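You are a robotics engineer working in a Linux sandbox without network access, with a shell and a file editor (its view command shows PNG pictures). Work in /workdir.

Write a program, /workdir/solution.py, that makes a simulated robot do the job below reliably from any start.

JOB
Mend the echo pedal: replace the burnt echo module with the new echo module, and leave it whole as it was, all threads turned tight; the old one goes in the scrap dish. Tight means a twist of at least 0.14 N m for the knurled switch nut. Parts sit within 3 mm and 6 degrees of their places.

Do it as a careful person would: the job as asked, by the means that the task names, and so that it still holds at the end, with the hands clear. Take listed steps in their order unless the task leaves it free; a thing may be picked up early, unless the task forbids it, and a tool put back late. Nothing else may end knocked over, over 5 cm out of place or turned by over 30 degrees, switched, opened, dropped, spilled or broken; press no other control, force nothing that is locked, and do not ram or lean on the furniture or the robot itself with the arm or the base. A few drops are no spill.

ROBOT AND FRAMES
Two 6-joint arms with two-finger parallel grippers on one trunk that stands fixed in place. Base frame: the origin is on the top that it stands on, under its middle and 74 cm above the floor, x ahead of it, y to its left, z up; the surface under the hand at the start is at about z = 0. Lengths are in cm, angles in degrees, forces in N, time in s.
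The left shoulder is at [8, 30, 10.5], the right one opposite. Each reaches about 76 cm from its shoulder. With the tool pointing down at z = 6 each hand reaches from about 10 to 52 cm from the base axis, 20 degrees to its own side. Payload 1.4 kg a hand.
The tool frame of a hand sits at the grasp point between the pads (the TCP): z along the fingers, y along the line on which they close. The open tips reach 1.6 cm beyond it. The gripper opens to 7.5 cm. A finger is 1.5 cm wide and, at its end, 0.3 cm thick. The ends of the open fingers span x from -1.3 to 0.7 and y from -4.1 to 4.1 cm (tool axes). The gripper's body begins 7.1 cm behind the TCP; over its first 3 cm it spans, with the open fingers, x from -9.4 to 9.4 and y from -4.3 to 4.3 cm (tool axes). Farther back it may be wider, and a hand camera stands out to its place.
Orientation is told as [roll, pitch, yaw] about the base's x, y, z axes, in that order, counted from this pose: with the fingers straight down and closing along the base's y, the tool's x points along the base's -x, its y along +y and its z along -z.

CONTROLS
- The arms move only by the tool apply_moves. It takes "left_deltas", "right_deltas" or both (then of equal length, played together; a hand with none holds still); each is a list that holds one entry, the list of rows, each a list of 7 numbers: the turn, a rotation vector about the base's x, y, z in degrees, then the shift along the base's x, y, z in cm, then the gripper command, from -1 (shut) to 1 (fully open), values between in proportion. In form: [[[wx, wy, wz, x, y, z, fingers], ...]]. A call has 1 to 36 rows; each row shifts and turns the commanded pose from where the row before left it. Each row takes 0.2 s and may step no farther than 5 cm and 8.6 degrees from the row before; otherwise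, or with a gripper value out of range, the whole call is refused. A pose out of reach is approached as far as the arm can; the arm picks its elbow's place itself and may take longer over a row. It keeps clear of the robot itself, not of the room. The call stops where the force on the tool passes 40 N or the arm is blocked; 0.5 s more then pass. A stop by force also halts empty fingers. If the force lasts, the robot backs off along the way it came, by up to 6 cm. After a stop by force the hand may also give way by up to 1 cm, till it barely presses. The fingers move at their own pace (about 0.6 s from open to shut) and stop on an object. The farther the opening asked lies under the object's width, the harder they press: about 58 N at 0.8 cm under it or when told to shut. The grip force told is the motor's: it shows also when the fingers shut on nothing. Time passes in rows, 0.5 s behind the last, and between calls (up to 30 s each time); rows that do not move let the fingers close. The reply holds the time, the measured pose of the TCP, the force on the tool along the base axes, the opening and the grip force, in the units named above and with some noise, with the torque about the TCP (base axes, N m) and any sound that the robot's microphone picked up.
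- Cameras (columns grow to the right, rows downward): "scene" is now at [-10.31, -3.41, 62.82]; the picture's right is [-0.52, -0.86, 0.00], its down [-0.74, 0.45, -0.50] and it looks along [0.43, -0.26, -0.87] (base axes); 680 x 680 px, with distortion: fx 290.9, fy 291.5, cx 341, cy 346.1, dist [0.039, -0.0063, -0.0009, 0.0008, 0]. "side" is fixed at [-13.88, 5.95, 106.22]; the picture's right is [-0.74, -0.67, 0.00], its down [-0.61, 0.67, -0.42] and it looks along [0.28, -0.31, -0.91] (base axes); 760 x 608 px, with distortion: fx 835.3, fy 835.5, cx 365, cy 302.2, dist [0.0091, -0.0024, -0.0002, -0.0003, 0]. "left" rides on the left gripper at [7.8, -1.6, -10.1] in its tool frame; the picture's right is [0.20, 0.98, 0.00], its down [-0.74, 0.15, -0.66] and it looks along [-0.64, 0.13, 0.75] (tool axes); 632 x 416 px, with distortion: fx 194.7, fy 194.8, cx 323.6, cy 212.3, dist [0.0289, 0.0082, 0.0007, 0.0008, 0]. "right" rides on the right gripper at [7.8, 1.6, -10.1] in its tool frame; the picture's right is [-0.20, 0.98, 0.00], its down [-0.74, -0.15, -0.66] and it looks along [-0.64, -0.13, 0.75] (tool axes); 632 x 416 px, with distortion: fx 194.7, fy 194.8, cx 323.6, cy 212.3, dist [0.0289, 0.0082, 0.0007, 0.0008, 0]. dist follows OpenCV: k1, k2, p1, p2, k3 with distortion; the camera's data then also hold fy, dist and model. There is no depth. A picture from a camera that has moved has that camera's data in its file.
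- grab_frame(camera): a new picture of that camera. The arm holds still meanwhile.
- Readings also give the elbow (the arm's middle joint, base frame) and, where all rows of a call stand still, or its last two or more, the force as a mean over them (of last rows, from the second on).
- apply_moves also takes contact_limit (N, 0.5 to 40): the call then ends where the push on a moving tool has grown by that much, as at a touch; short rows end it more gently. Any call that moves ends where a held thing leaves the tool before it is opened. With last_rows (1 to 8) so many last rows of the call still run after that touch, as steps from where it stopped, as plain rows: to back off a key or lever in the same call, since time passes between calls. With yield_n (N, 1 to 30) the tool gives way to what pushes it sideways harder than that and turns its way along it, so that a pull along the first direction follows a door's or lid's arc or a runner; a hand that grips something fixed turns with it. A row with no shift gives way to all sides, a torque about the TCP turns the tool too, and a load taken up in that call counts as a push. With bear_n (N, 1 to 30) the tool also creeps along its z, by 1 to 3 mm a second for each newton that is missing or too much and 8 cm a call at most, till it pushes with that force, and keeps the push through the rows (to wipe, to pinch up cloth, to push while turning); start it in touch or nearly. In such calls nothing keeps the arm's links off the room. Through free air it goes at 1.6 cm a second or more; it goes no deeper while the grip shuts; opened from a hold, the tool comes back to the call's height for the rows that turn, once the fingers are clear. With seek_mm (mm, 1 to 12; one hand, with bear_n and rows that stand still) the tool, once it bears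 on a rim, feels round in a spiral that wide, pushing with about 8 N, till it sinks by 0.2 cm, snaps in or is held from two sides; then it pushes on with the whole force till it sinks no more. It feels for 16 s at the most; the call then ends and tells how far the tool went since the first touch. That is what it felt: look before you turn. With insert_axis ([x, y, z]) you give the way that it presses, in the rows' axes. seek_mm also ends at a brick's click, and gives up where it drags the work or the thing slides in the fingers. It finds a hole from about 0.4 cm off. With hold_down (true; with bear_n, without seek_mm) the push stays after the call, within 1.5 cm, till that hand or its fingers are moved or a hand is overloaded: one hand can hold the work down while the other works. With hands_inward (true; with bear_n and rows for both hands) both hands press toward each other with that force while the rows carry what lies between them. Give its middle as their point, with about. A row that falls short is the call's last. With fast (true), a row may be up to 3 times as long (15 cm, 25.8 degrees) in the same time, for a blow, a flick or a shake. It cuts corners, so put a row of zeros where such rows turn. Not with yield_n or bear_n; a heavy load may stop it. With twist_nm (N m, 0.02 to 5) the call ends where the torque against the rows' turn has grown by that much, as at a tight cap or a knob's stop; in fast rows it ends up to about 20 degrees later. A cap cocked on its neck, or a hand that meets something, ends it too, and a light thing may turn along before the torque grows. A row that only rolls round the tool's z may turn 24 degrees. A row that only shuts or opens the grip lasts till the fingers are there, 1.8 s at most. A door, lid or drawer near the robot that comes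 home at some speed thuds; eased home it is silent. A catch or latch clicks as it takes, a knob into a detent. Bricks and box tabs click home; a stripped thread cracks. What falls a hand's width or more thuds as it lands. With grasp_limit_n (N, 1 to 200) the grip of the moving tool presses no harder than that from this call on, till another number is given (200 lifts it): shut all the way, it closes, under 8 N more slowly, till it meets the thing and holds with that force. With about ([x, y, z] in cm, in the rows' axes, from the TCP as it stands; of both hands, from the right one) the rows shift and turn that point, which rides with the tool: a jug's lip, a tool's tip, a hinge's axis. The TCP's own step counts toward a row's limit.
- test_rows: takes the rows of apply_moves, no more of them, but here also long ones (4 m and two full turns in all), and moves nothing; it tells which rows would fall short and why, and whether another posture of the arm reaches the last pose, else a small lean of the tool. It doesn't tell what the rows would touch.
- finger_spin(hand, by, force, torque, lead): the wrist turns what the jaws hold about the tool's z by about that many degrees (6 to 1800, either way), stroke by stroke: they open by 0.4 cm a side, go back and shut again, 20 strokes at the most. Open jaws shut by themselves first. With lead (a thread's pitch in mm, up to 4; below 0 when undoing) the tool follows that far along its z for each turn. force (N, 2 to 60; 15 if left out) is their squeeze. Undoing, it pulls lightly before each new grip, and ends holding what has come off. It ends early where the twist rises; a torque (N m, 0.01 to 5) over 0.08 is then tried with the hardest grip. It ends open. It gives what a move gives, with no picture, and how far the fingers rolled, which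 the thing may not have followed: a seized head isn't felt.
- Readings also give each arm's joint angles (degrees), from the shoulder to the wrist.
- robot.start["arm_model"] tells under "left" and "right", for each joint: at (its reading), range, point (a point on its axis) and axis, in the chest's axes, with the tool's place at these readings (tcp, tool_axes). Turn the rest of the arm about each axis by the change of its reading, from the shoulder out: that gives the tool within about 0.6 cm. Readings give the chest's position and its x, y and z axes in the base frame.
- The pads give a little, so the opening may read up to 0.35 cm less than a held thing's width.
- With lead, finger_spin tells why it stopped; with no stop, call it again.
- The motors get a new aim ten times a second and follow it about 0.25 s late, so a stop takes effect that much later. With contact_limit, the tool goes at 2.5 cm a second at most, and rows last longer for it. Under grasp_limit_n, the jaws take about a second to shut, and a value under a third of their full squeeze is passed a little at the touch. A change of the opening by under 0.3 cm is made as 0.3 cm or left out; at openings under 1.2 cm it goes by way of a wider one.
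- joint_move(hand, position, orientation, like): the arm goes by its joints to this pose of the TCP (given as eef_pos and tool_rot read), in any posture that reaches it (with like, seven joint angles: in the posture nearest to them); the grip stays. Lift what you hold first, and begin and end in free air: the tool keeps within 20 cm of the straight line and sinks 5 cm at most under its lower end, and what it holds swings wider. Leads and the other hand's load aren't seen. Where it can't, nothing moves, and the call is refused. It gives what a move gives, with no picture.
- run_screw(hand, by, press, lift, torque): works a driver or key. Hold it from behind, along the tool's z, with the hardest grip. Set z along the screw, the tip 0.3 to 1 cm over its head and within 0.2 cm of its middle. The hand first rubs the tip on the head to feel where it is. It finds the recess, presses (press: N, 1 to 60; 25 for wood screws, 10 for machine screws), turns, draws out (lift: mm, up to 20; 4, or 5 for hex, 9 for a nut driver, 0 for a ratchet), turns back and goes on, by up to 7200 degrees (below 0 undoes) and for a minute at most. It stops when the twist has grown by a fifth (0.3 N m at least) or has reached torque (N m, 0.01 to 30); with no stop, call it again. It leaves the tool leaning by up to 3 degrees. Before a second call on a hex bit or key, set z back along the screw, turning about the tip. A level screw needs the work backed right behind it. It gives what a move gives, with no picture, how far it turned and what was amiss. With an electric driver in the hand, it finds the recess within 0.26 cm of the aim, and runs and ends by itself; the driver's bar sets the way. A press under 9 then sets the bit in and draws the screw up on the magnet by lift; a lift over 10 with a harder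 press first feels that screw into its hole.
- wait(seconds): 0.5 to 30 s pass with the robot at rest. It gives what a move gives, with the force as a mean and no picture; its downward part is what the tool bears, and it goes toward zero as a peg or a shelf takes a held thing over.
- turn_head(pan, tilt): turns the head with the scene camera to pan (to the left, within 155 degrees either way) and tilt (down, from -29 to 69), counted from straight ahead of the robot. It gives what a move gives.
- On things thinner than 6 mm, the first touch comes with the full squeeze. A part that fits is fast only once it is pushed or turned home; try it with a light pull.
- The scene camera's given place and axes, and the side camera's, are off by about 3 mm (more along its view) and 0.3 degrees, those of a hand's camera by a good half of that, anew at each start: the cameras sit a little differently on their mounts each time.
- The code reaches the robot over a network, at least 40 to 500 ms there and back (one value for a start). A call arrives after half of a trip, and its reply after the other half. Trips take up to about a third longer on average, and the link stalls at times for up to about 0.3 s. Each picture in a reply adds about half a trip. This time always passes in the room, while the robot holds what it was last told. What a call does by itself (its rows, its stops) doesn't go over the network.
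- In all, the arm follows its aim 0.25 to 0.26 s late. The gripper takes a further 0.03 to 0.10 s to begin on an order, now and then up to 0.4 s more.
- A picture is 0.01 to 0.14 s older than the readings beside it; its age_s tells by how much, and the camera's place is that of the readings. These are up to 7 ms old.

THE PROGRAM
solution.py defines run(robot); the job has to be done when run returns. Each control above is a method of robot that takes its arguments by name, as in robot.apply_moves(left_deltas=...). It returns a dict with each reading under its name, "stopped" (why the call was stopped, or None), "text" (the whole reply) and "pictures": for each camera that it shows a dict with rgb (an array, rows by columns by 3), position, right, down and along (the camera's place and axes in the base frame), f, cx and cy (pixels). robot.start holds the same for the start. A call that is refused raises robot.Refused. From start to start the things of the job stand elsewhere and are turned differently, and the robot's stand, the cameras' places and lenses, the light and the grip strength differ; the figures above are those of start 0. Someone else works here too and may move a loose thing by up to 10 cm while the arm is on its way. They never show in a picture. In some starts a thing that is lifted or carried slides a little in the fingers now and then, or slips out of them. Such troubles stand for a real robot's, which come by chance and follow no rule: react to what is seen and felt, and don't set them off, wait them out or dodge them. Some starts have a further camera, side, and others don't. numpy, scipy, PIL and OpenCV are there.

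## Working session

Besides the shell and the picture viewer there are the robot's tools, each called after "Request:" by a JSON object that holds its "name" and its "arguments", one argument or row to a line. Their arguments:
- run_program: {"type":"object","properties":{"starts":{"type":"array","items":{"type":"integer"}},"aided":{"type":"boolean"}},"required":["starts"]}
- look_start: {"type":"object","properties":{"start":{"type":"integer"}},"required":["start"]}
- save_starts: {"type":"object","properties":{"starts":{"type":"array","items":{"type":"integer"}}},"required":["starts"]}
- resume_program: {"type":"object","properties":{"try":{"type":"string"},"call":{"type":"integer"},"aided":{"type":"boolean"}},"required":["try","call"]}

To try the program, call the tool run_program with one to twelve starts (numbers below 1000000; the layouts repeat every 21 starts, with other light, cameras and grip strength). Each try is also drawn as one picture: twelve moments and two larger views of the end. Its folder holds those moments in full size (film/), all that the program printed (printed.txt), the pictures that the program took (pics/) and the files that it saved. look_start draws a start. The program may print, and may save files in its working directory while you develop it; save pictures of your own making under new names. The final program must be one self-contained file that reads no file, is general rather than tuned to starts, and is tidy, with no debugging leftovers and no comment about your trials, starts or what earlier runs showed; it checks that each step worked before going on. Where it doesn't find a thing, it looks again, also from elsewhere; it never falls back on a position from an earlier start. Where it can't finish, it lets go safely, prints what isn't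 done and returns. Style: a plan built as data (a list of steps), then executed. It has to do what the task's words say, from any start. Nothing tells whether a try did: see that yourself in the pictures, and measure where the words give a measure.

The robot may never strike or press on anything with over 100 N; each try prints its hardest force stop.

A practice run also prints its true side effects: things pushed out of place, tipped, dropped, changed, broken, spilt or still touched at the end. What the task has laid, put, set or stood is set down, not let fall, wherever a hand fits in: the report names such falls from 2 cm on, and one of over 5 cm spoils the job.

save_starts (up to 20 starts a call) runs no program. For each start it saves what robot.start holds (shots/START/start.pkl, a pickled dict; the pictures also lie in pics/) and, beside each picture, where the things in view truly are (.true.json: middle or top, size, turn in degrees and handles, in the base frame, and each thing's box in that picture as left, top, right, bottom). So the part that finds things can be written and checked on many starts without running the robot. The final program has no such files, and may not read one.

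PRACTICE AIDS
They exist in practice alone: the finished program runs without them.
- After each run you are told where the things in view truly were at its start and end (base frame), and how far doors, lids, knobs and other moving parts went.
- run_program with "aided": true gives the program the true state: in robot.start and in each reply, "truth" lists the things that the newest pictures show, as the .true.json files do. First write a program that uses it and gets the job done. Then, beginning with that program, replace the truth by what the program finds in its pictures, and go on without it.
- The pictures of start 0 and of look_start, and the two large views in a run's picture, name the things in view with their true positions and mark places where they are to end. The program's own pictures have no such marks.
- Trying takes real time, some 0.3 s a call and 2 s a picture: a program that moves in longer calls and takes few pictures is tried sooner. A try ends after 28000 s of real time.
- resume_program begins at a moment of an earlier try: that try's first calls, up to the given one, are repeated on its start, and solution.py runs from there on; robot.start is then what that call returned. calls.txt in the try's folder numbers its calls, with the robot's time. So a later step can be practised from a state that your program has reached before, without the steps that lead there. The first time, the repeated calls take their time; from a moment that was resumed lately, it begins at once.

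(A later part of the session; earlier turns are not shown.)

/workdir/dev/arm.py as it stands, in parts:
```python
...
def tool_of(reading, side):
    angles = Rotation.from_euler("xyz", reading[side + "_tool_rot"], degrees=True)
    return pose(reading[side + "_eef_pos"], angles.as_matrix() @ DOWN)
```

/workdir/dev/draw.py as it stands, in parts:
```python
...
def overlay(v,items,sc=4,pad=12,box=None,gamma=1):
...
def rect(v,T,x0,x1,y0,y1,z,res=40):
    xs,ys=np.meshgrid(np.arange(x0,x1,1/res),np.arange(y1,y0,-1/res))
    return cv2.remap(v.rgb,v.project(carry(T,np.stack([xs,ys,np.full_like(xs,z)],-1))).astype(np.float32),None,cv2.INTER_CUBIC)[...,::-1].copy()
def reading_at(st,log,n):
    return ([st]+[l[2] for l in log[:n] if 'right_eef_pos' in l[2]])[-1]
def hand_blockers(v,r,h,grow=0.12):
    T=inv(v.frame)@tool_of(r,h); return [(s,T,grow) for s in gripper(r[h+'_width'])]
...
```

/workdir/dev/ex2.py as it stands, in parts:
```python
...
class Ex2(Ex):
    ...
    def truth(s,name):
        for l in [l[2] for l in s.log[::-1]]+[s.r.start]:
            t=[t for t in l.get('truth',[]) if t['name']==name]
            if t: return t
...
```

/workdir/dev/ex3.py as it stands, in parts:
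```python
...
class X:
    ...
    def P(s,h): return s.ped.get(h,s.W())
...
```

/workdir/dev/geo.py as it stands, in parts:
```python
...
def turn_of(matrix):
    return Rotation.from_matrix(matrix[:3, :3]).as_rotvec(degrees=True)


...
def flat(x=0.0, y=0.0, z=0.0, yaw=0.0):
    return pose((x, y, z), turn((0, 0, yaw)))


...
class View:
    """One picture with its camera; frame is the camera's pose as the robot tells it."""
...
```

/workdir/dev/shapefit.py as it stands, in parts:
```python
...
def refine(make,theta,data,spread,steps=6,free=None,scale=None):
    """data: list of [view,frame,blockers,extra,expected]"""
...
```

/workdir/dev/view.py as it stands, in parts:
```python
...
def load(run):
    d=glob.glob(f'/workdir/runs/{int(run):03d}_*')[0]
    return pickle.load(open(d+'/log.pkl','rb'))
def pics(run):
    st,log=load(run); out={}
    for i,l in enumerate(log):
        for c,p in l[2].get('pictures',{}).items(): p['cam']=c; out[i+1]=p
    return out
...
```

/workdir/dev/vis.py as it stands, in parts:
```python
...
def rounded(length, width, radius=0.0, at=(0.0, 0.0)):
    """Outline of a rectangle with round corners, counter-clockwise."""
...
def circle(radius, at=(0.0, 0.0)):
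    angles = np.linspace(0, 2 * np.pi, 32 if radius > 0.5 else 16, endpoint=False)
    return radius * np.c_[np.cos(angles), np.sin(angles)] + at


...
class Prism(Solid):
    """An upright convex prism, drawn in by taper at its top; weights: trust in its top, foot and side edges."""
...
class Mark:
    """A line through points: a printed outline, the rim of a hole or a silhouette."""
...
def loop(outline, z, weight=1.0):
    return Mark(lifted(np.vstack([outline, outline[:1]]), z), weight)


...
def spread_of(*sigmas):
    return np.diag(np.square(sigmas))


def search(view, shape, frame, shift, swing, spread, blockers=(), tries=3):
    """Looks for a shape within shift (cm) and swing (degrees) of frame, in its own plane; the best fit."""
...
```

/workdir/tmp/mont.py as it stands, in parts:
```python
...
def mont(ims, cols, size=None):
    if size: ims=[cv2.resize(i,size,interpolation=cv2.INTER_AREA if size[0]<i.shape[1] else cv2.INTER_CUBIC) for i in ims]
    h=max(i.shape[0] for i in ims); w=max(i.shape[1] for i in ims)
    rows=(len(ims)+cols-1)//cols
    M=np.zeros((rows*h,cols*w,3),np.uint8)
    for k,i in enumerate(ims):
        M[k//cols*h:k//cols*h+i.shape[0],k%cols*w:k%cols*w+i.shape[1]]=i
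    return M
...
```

View /workdir/tmp/v.png

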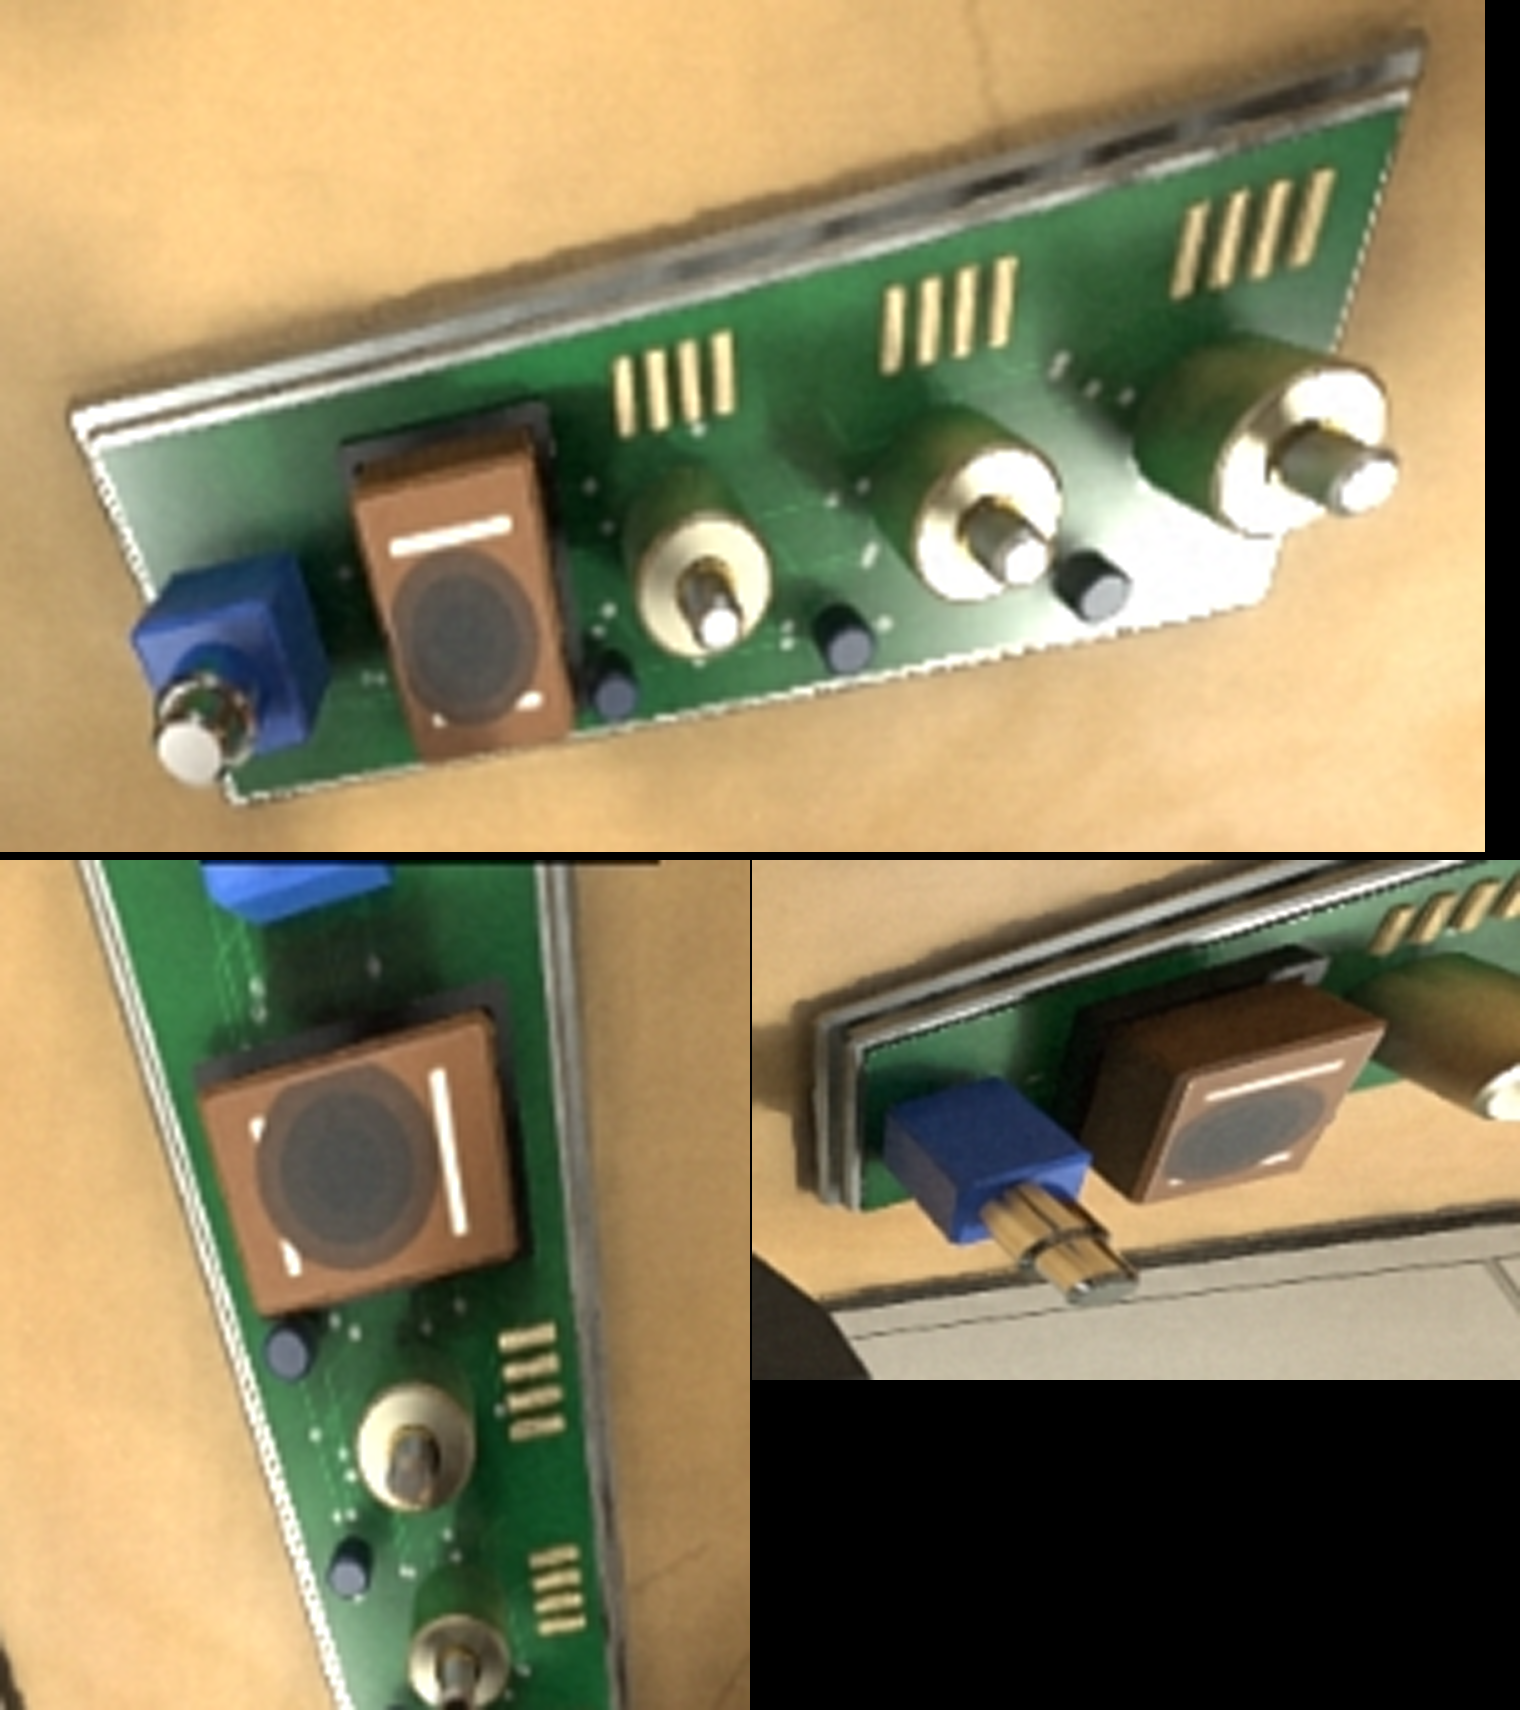

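```bash
cd /workdir; cat > dev/base1.py <<'EOF'
from shapefit import *
st,log=load(16); S=pickle.load(open('/workdir/runs/016_start8/state384.pkl','rb'))
W=S['ped']['right']; P=pics(16)
def make(t,ex=None):
    L,Wd,h0, L1,W1,h1, mx,mw,ml,mh, sx,sl,sw,sh, pr,ph = t[:16]
    s=[Prism(rounded(L,Wd),0,h0,(1,0.5,0.5),0.25), loop(rounded(L1,W1),h1), Prism(rounded(mw,ml,at=(mx,0)),1.4,mh,(1,0,0.7)), Prism(rounded(sl,sw,at=(sx,0)),1.0,sh,(1,0,1))]
    s+=[Prism(circle(pr,(x,0)),1.0,ph,(1,0,0)) for x in KX]
    return s
t0=[16,5.8,0.6,15,4.8,1.0,3.2,2.2,3.4,3.0,6.3,1.5,1.7,3.2,0.8,3.2]
data=[]
for n in (11,14,16,18,20,22,24,26,28):
    v=View(P[n]); r=reading_at(st,log,n); bl=hand_blockers(v,r,'right')
    f=search(v,make(t0),inv(v.frame)@W,1.5,4,spread_of(.5,.5,.5,2,2,2),bl); print(n,f.match,f.seen); data.append([v,f.frame,bl,None,f.frame])
if __name__=='__main__':
    t=refine(make,t0,data,spread_of(.5,.5,.5,2,2,2),8,free=[1,2,3,4,5,6,7,8,10,11,12,13,14,15])
    pickle.dump((t,[(d[1]) for d in data]),open('/workdir/tmp/base1.pkl','wb'))
    cv2.imwrite('/workdir/tmp/v.png',mont([overlay(d[0],[(make(t),d[1],d[2])],sc=4) for d in [data[i] for i in (2,5,4,7)]],2))
EOF
cd dev; python base1.py
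```

```text
11 0.5598742970559047 604.6
14 0.57157931762223 568.6
16 0.5667660702451954 603.6
18 0.5544041450777202 617.6
20 0.6634269258459323 555.6
22 0.7505567928730512 449.0
24 0.5265276253201608 546.6
26 0.5430691277596815 552.5999999999999
28 0.672540381791483 408.6
0 [16.0, 5.786, 0.627, 15.028, 4.82, 1.063, 3.197, 2.203, 3.394, 3.0, 6.294, 1.494, 1.716, 3.247, 0.799, 3.281] match 0.601 res 0.342
1 [16.0, 5.765, 0.636, 15.061, 4.831, 1.11, 3.188, 2.207, 3.391, 3.0, 6.277, 1.491, 1.72, 3.291, 0.799, 3.352] match 0.631 res 0.35
2 [16.0, 5.734, 0.652, 15.09, 4.838, 1.153, 3.176, 2.208, 3.39, 3.0, 6.257, 1.486, 1.718, 3.339, 0.797, 3.417] match 0.659 res 0.35
3 [16.0, 5.692, 0.666, 15.116, 4.844, 1.184, 3.165, 2.209, 3.393, 3.0, 6.24, 1.481, 1.718, 3.373, 0.795, 3.464] match 0.707 res 0.342
4 [16.0, 5.656, 0.682, 15.147, 4.849, 1.2, 3.159, 2.212, 3.399, 3.0, 6.227, 1.469, 1.718, 3.396, 0.794, 3.5] match 0.747 res 0.322
5 [16.0, 5.634, 0.682, 15.196, 4.858, 1.195, 3.158, 2.214, 3.408, 3.0, 6.222, 1.458, 1.721, 3.41, 0.794, 3.526] match 0.779 res 0.301
6 [16.0, 5.621, 0.678, 15.219, 4.861, 1.19, 3.155, 2.216, 3.414, 3.0, 6.218, 1.451, 1.726, 3.415, 0.794, 3.543] match 0.793 res 0.285
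7 [16.0, 5.614, 0.673, 15.222, 4.86, 1.186, 3.154, 2.216, 3.416, 3.0, 6.214, 1.447, 1.73, 3.419, 0.793, 3.551] match 0.792 res 0.279
```

View /workdir/tmp/v.png

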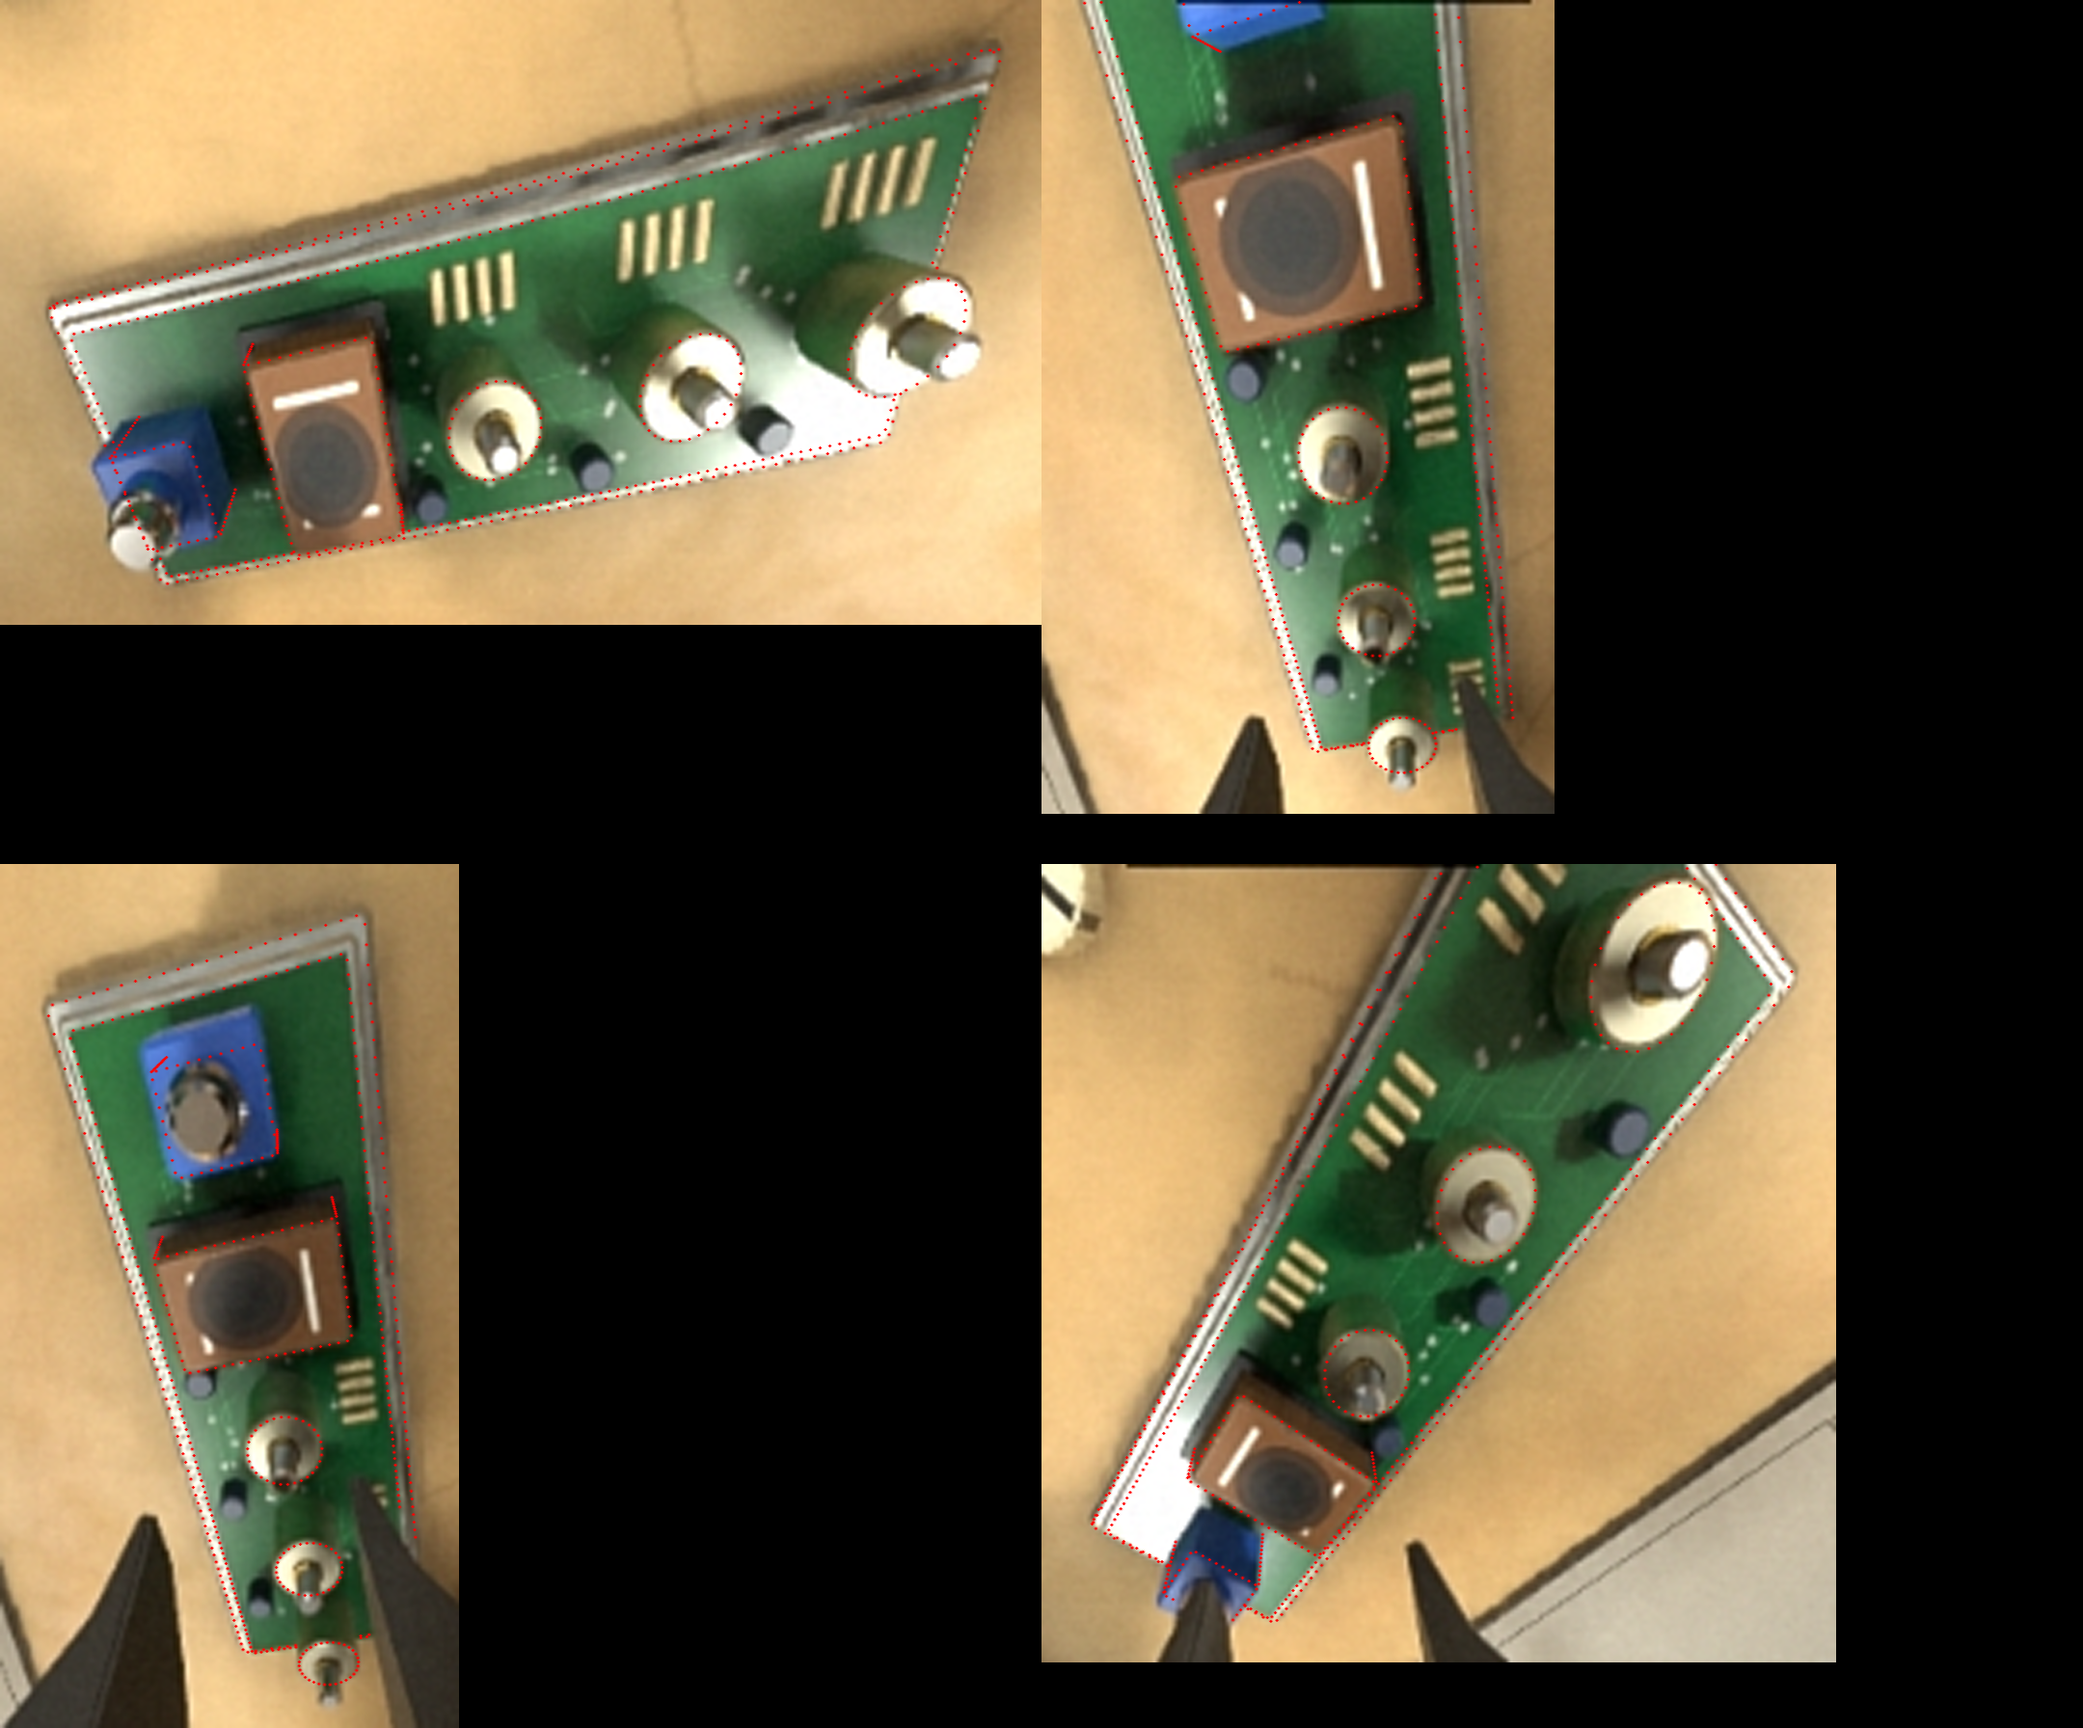

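```bash
cd /workdir/dev; cat > cov1.py <<'EOF'
from shapefit import *
def make(t,ex=None):
    a,b,c,n,r,R,Wd=t
    return [Prism(rounded(16,Wd,0.45),0.6,3.7,(1,0.0,0.7),0.25)]+[loop(circle(r,(x,0)),3.7) for x in (a,b,c)]+[loop(circle(R,(n,0)),3.7)]
t0=[-6.2,-3,.2,6.3,.42,.7,5.81]; data=[]
st,log=load(16); P=pics(16)
for n,W in [(9,flat(21.5,-26,-.6,179)),(11,flat(21.5,-26,-.6,179)),(28,flat(21.5,-26,-.6,179)),(26,flat(21.5,-26,-.6,179)),(6,flat(21.5,-26,-.3,178))]:
    v=View(P[n]); r=reading_at(st,log,n); bl=hand_blockers(v,r,'right')
    f=search(v,make(t0),inv(v.frame)@W,2.5,6,spread_of(1,1,1,3,3,3),bl,6); print(n,f.match,f.seen); data.append([v,f.frame,bl,None,f.frame])
t=refine(make,t0,data,spread_of(.5,.5,.5,2,2,2),6)
# told mount
for run in (15,16):
    st,log=load(run)
    for n,p in pics(run).items():
        if p['cam']=='right':
            r=reading_at(st,log,n); M=inv(tool_of(r,'right'))@View(p).frame; print(n,M[:3,3],turn_of(M))
print({k:v for k,v in p.items() if k!='rgb'})
EOF
python cov1.py
```

```text
9 0.8880208333333333 268.8
11 0.9941656942823802 171.4
28 0.872685185185185 172.8
26 0.9290150842945872 225.4
6 0.8135426889106966 203.8
0 [-6.212, -3.013, 0.197, 6.292, 0.395, 0.659, 5.808] match 0.891 res 0.244
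1 [-6.221, -3.018, 0.195, 6.295, 0.388, 0.655, 5.811] match 0.968 res 0.202
2 [-6.22, -3.018, 0.197, 6.297, 0.386, 0.654, 5.809] match 0.964 res 0.196
3 [-6.216, -3.015, 0.201, 6.298, 0.385, 0.653, 5.808] match 0.965 res 0.198
4 [-6.214, -3.011, 0.205, 6.299, 0.385, 0.653, 5.805] match 0.963 res 0.197
5 [-6.218, -3.014, 0.202, 6.299, 0.384, 0.653, 5.806] match 0.962 res 0.196
8 [ 7.69  1.63 -9.98] [-29.56 -36.23  96.78]
11 [ 7.68  1.63 -9.94] [-29.67 -36.22  96.77]
13 [ 7.75  1.55 -9.96] [-29.46 -36.35  96.7 ]
16 [ 7.81  1.58 -9.97] [-29.57 -36.27  96.66]
20 [ 7.74  1.58 -9.94] [-29.43 -36.29  96.67]
22 [ 7.78  1.55 -9.95] [-29.56 -36.24  96.73]
29 [ 7.8   1.53 -9.96] [-29.55 -36.25  96.71]
6 [ 7.72  1.6  -9.95] [-29.61 -36.2   96.71]
9 [ 7.71  1.67 -9.95] [-29.6  -36.16  96.7 ]
11 [ 7.69  1.58 -9.97] [-29.65 -36.22  96.76]
14 [ 7.7   1.56 -9.94] [-29.48 -36.18  96.85]
16 [  7.72   1.64 -10.02] [-29.52 -36.26  96.77]
18 [ 7.72  1.57 -9.98] [-29.67 -36.18  96.71]
20 [ 7.78  1.53 -9.95] [-29.47 -36.28  96.73]
22 [ 7.71  1.59 -9.96] [-29.66 -36.28  96.61]
24 [  7.76   1.58 -10.  ] [-29.54 -36.17  96.75]
26 [ 7.74  1.62 -9.94] [-29.58 -36.21  96.66]
28 [ 7.77  1.64 -9.95] [-29.56 -36.18  96.69]
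{'position': array([26.47, -6.05, 17.56]), 'right': array([ 1.  ,  0.06, -0.01]), 'down': array([ 0.05, -0.74,  0.67]), 'along': array([ 0.03, -0.67, -0.74]), 'f': 194.7, 'cx': 323.6, 'cy': 212.3, 'fy': 194.8, 'dist': array([0.03, 0.01, 0.  , 0.  , 0.  ]), 'model': 'radial', 'age_s': 0.035, 'cam': 'right'}
```

```bash
cd /workdir/dev; cat > base2.py <<'EOF'
from shapefit import *
st,log=load(16); P=pics(16); t1,Fs=pickle.load(open('/workdir/tmp/base1.pkl','rb')); ns=(11,14,16,18,20,22,24,26,28)
V={n:View(P[n]) for n in ns}; F=dict(zip(ns,Fs))
def grid(im,x0,y1,res):
    for x in range(int(np.ceil(x0)),10): cv2.line(im,(int((x-x0)*res),0),(int((x-x0)*res),8),(0,0,255),1); cv2.putText(im,str(x),(int((x-x0)*res)+2,18),0,.4,(0,0,255))
    for y in range(-3,4): cv2.line(im,(0,int((y1-y)*res)),(12,int((y1-y)*res)),(0,0,255),1)
    return im
ims=[grid(rect(V[n],F[n],-9,9,-3.6,3.6,z,70),-9,3.6,70) for n,z in ((16,1.19),(26,1.19))]
cv2.imwrite('/workdir/tmp/v.png',mont(ims,1))
EOF
python base2.py
```

```text
(no output)
```

View /workdir/tmp/v.png

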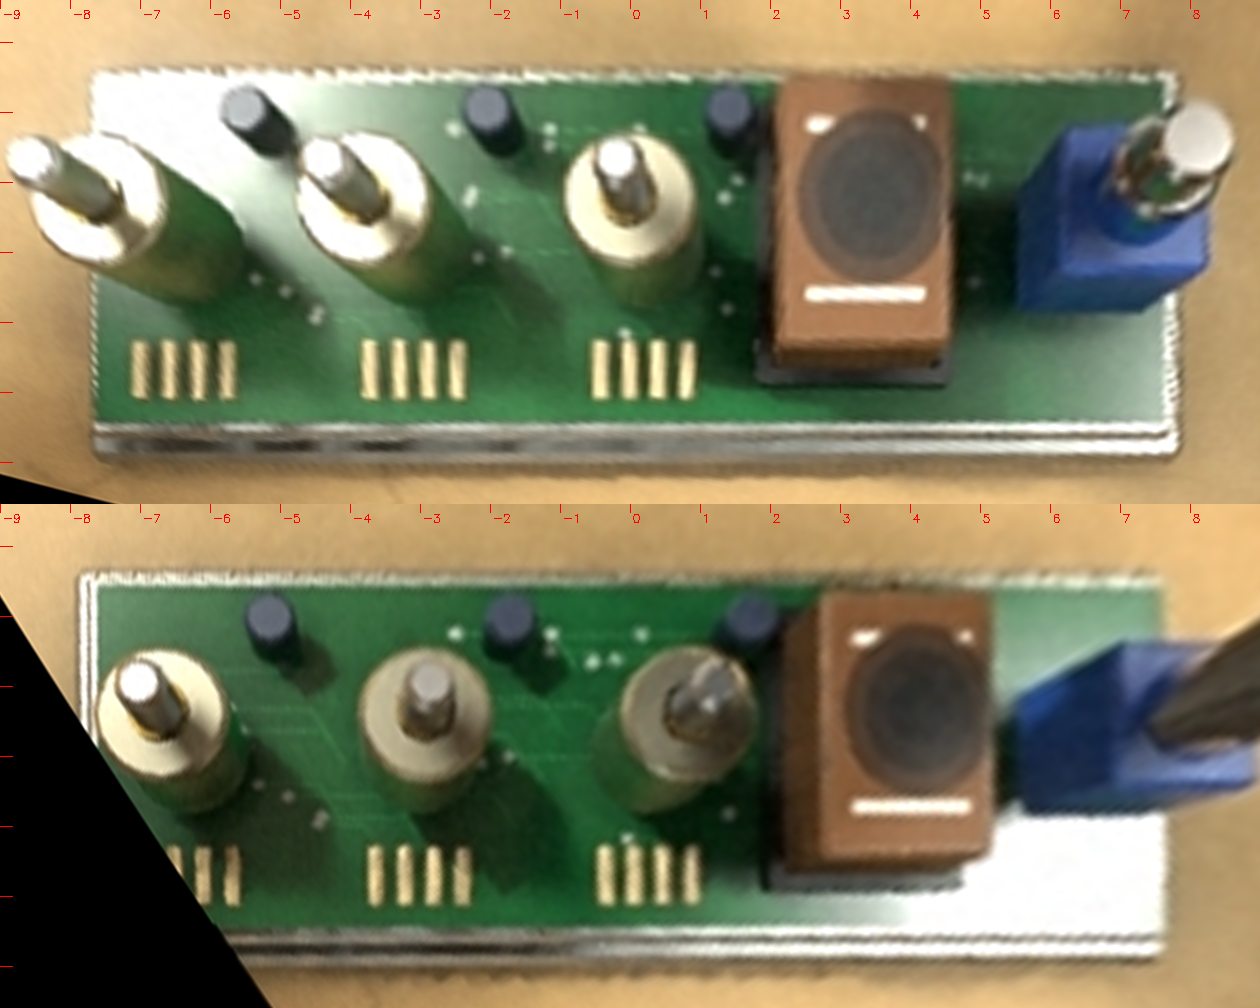

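```bash
cd /workdir/dev; cat > base3.py <<'EOF'
from shapefit import *
st,log=load(16); P=pics(16); t1,Fs=pickle.load(open('/workdir/tmp/base1.pkl','rb')); ns=(11,14,16,18,20,22,24,26,28)
names='L W h0 L1 W1 h1 mx mw ml sx sl sh pr ph rx ry rz rl cx cy cr ch kl kw kh sr st br bt gr gt'.split()
def make(t,ex=None):
    L,Wd,h0,L1,W1,h1,mx,mw,ml,sx,sl,sh,pr,ph,rx,ry,rz,rl,cx,cy,cr,ch,kl,kw,kh,sr,stp,br,bt,gr,gt=t
    s=[Prism(rounded(L,Wd),0,h0,(.5,0,0),0.25), loop(rounded(L1,W1),h1), Prism(rounded(mw,ml,at=(mx,0)),1.4,3.0,(1,0,0.7)), Prism(rounded(sl,sl,at=(sx,0)),h1,sh,(1,1,1)), Prism(rounded(kl,kw,at=(mx,0)),h1,kh,(.5,1,0))]
    for x in KX:
        s+=[Prism(circle(pr,(x,0)),h1,ph,(1,0,0)),Prism(circle(cr,(x+cx,cy)),h1,ch,(.3,0,.5)),Prism(circle(sr,(x,0)),ph,stp,(.5,0,.3))]
        s+=[Mark([(x+k*rx,ry-rl/2,rz),(x+k*rx,ry+rl/2,rz)]) for k in (-1,1)]
    s+=[Prism(circle(br,(sx,0)),sh,bt,(.3,0,.5)),Prism(circle(gr,(sx,0)),bt,gt,(.5,0,.5))]
    return s
t0=[16,5.7,0.6,15.2,4.86,1.15,3.2,2.2,3.4,6.3,1.8,3.4,0.8,3.5,0.72,-1.7,1.3,0.8,1.3,1.6,0.3,2.1,2.7,3.9,1.6,0.3,4.7,0.6,4.5,0.45,5.3]
data=[]
for n,T in zip(ns,Fs):
    v=View(P[n]); r=reading_at(st,log,n); data.append([v,T,hand_blockers(v,r,'right'),None,T])
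import io,contextlib
with contextlib.redirect_stdout(io.StringIO()) as o: t=refine(make,t0,data,spread_of(.5,.5,.5,2,2,2),12)
print(o.getvalue().splitlines()[-1][-30:]); print(dict(zip(names,t.round(2).tolist())))
pickle.dump((t,[(d[1]) for d in data]),open('/workdir/tmp/base3.pkl','wb'))
cv2.imwrite('/workdir/tmp/v.png',mont([overlay(d[0],[(make(t),d[1],d[2])],sc=5) for d in [data[i] for i in (2,3)]],1))
EOF
python base3.py
```

```text
, 5.273] match 0.822 res 0.282
{'L': 15.8, 'W': 5.55, 'h0': 0.72, 'L1': 15.04, 'W1': 4.81, 'h1': 1.22, 'mx': 3.11, 'mw': 2.19, 'ml': 3.39, 'sx': 6.29, 'sl': 1.72, 'sh': 3.46, 'pr': 0.77, 'ph': 3.54, 'rx': 0.71, 'ry': -1.7, 'rz': 1.43, 'rl': 0.8, 'cx': 1.21, 'cy': 1.65, 'cr': 0.31, 'ch': 2.21, 'kl': 2.68, 'kw': 3.85, 'kh': 1.74, 'sr': 0.29, 'st': 4.71, 'br': 0.56, 'bt': 4.48, 'gr': 0.44, 'gt': 5.27}
```

View /workdir/tmp/v.png

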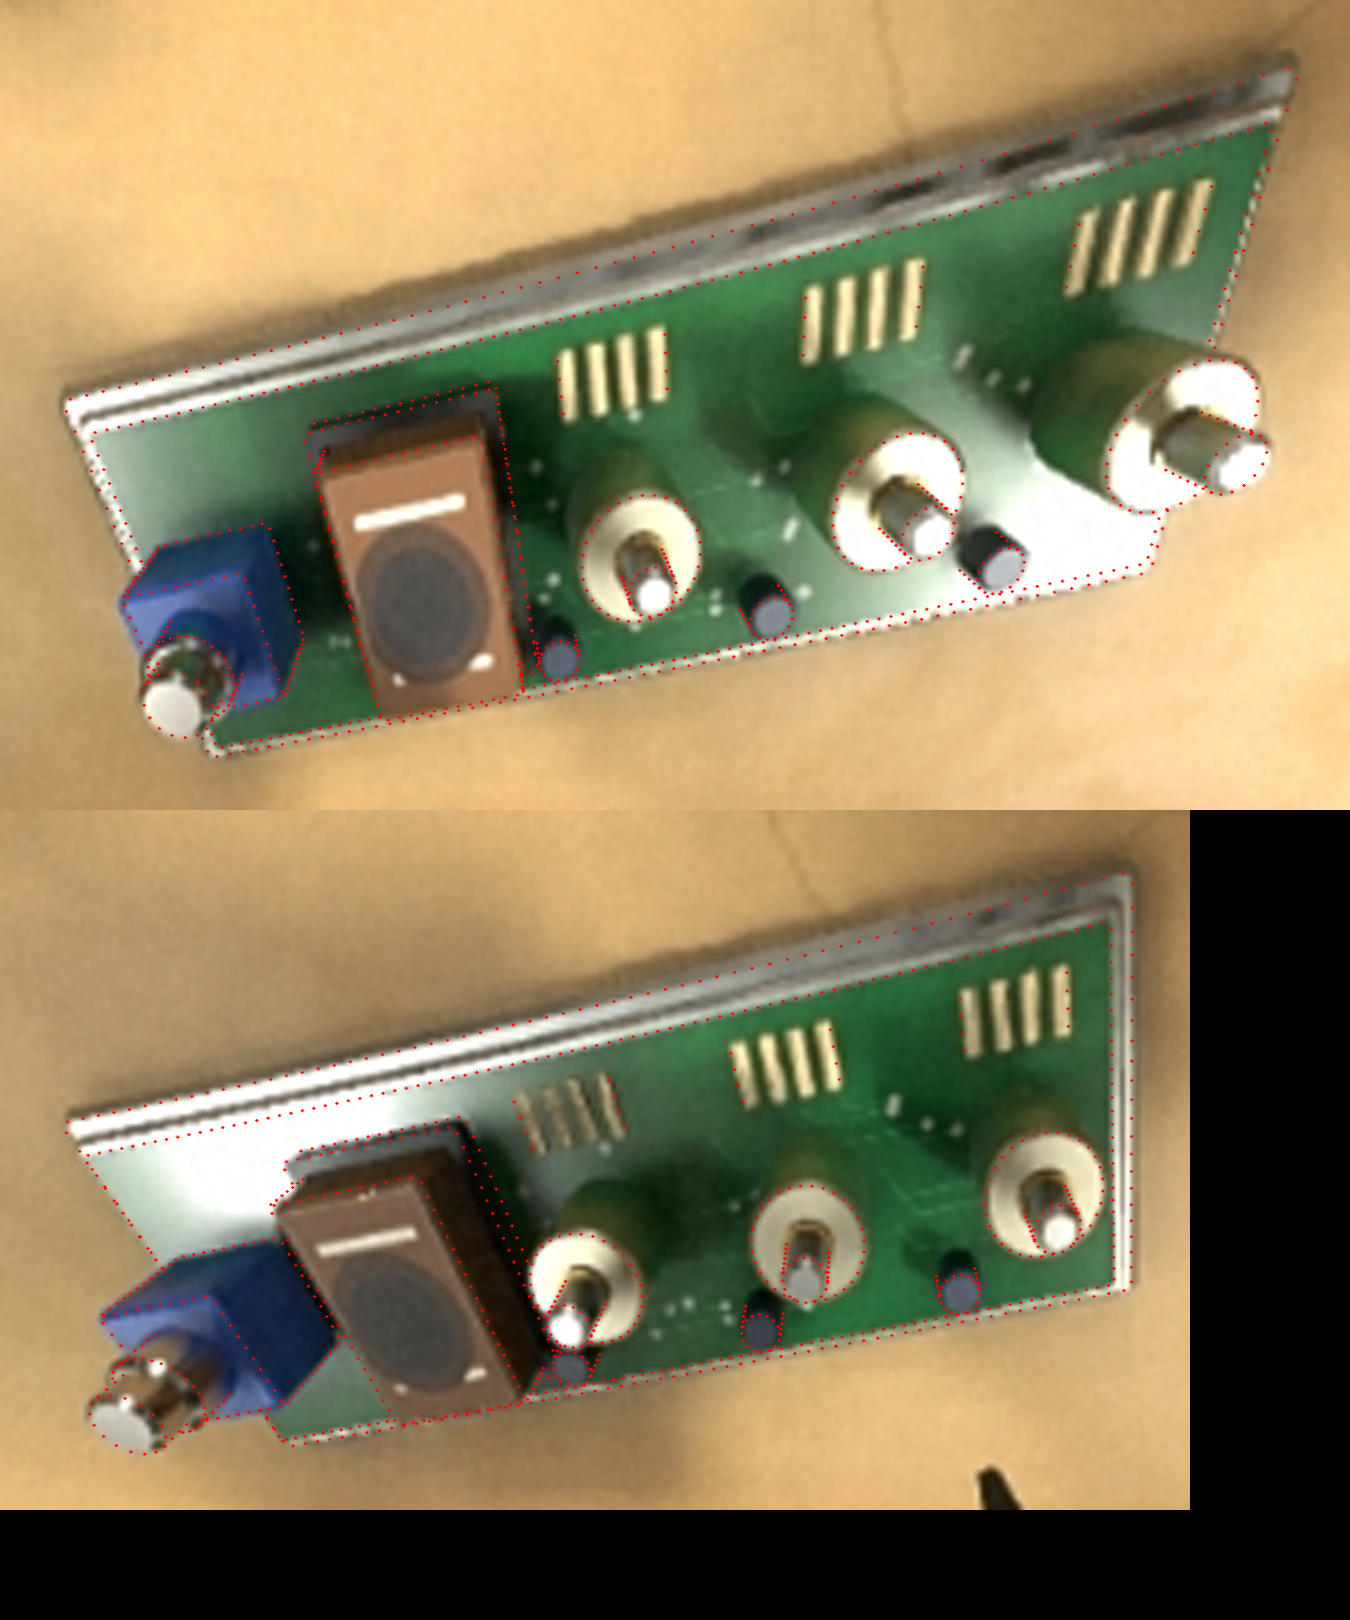

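```bash
cd /workdir/dev; cat > dish1.py <<'EOF'
from shapefit import *
import io,contextlib
def dish(t,ex=None):
    L,W,h,l,w,f=t
    return [loop(rounded(L,W),h),loop(rounded(l,w),h)]
t0=[11,9,1.4,10.4,8.4,.4]; data=[]
for run,n,W in [(16,6,flat(22.5,-40.2,0,-106)),(16,9,flat(22.5,-40.2,0,-106)),(15,8,flat(22.5,-40.2,0,-106)),(15,11,flat(22.5,-40.2,0,-106)),(15,30,flat(14.6,10.7,0,-95)),(14,13,flat(14.6,10.7,0,-95))]:
    st,log=load(run); p=pics(run)[n]; v=View(p); r=reading_at(st,log,n); bl=hand_blockers(v,r,p['cam'])
    f=search(v,dish(t0),inv(v.frame)@W,2.5,6,spread_of(1,1,1,3,3,3),bl,6); print(n,f.match,f.seen); data.append([v,f.frame,bl,None,f.frame])
with contextlib.redirect_stdout(io.StringIO()) as o: t=refine(dish,t0,data,spread_of(.5,.5,.5,2,2,2),6,free=[1,3,4])
print(o.getvalue().splitlines()[-1])
cv2.imwrite('/workdir/tmp/v.png',mont([overlay(d[0],[(dish(t),d[1],d[2])],sc=3) for d in [data[i] for i in (1,3,4,5)]],2))
T=pickle.load(open('/workdir/tmp/truth.pkl','rb'))
for s in (1,2,3,5): print({k:v for k,v in T[s].get('echo pedal leaflet',{}).items() if k not in('name','box')})
EOF
python dish1.py
```

```text
6 0.6631578947368421 380.0
9 0.5856777493606138 391.0
8 0.6435185185185185 216.0
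11 0.7275132275132276 378.0
30 0.7178571428571429 280.0
13 0.7870370370370371 432.0
5 [11.0, 9.021, 1.4, 10.384, 8.395, 0.4] match 0.682 res 0.302
{'centre': [43.3, -24.4, 13.3], 'size': [42.0, 19.3, 26.5], 'yaw': -76.0, 'tilt': 0, 'foot_top_z': [0.0, 26.5]}
{'centre': [41.2, 4.0, 13.3], 'size': [42.0, 19.3, 26.5], 'yaw': -95.0, 'tilt': 0, 'foot_top_z': [0.0, 26.5]}
{'centre': [43.5, -28.9, 13.3], 'size': [42.0, 19.3, 26.5], 'yaw': -80.0, 'tilt': 0, 'foot_top_z': [0.0, 26.5]}
{'centre': [43.8, -23.8, 13.3], 'size': [42.0, 19.3, 26.5], 'yaw': -94.0, 'tilt': 0, 'foot_top_z': [0.0, 26.5]}
```

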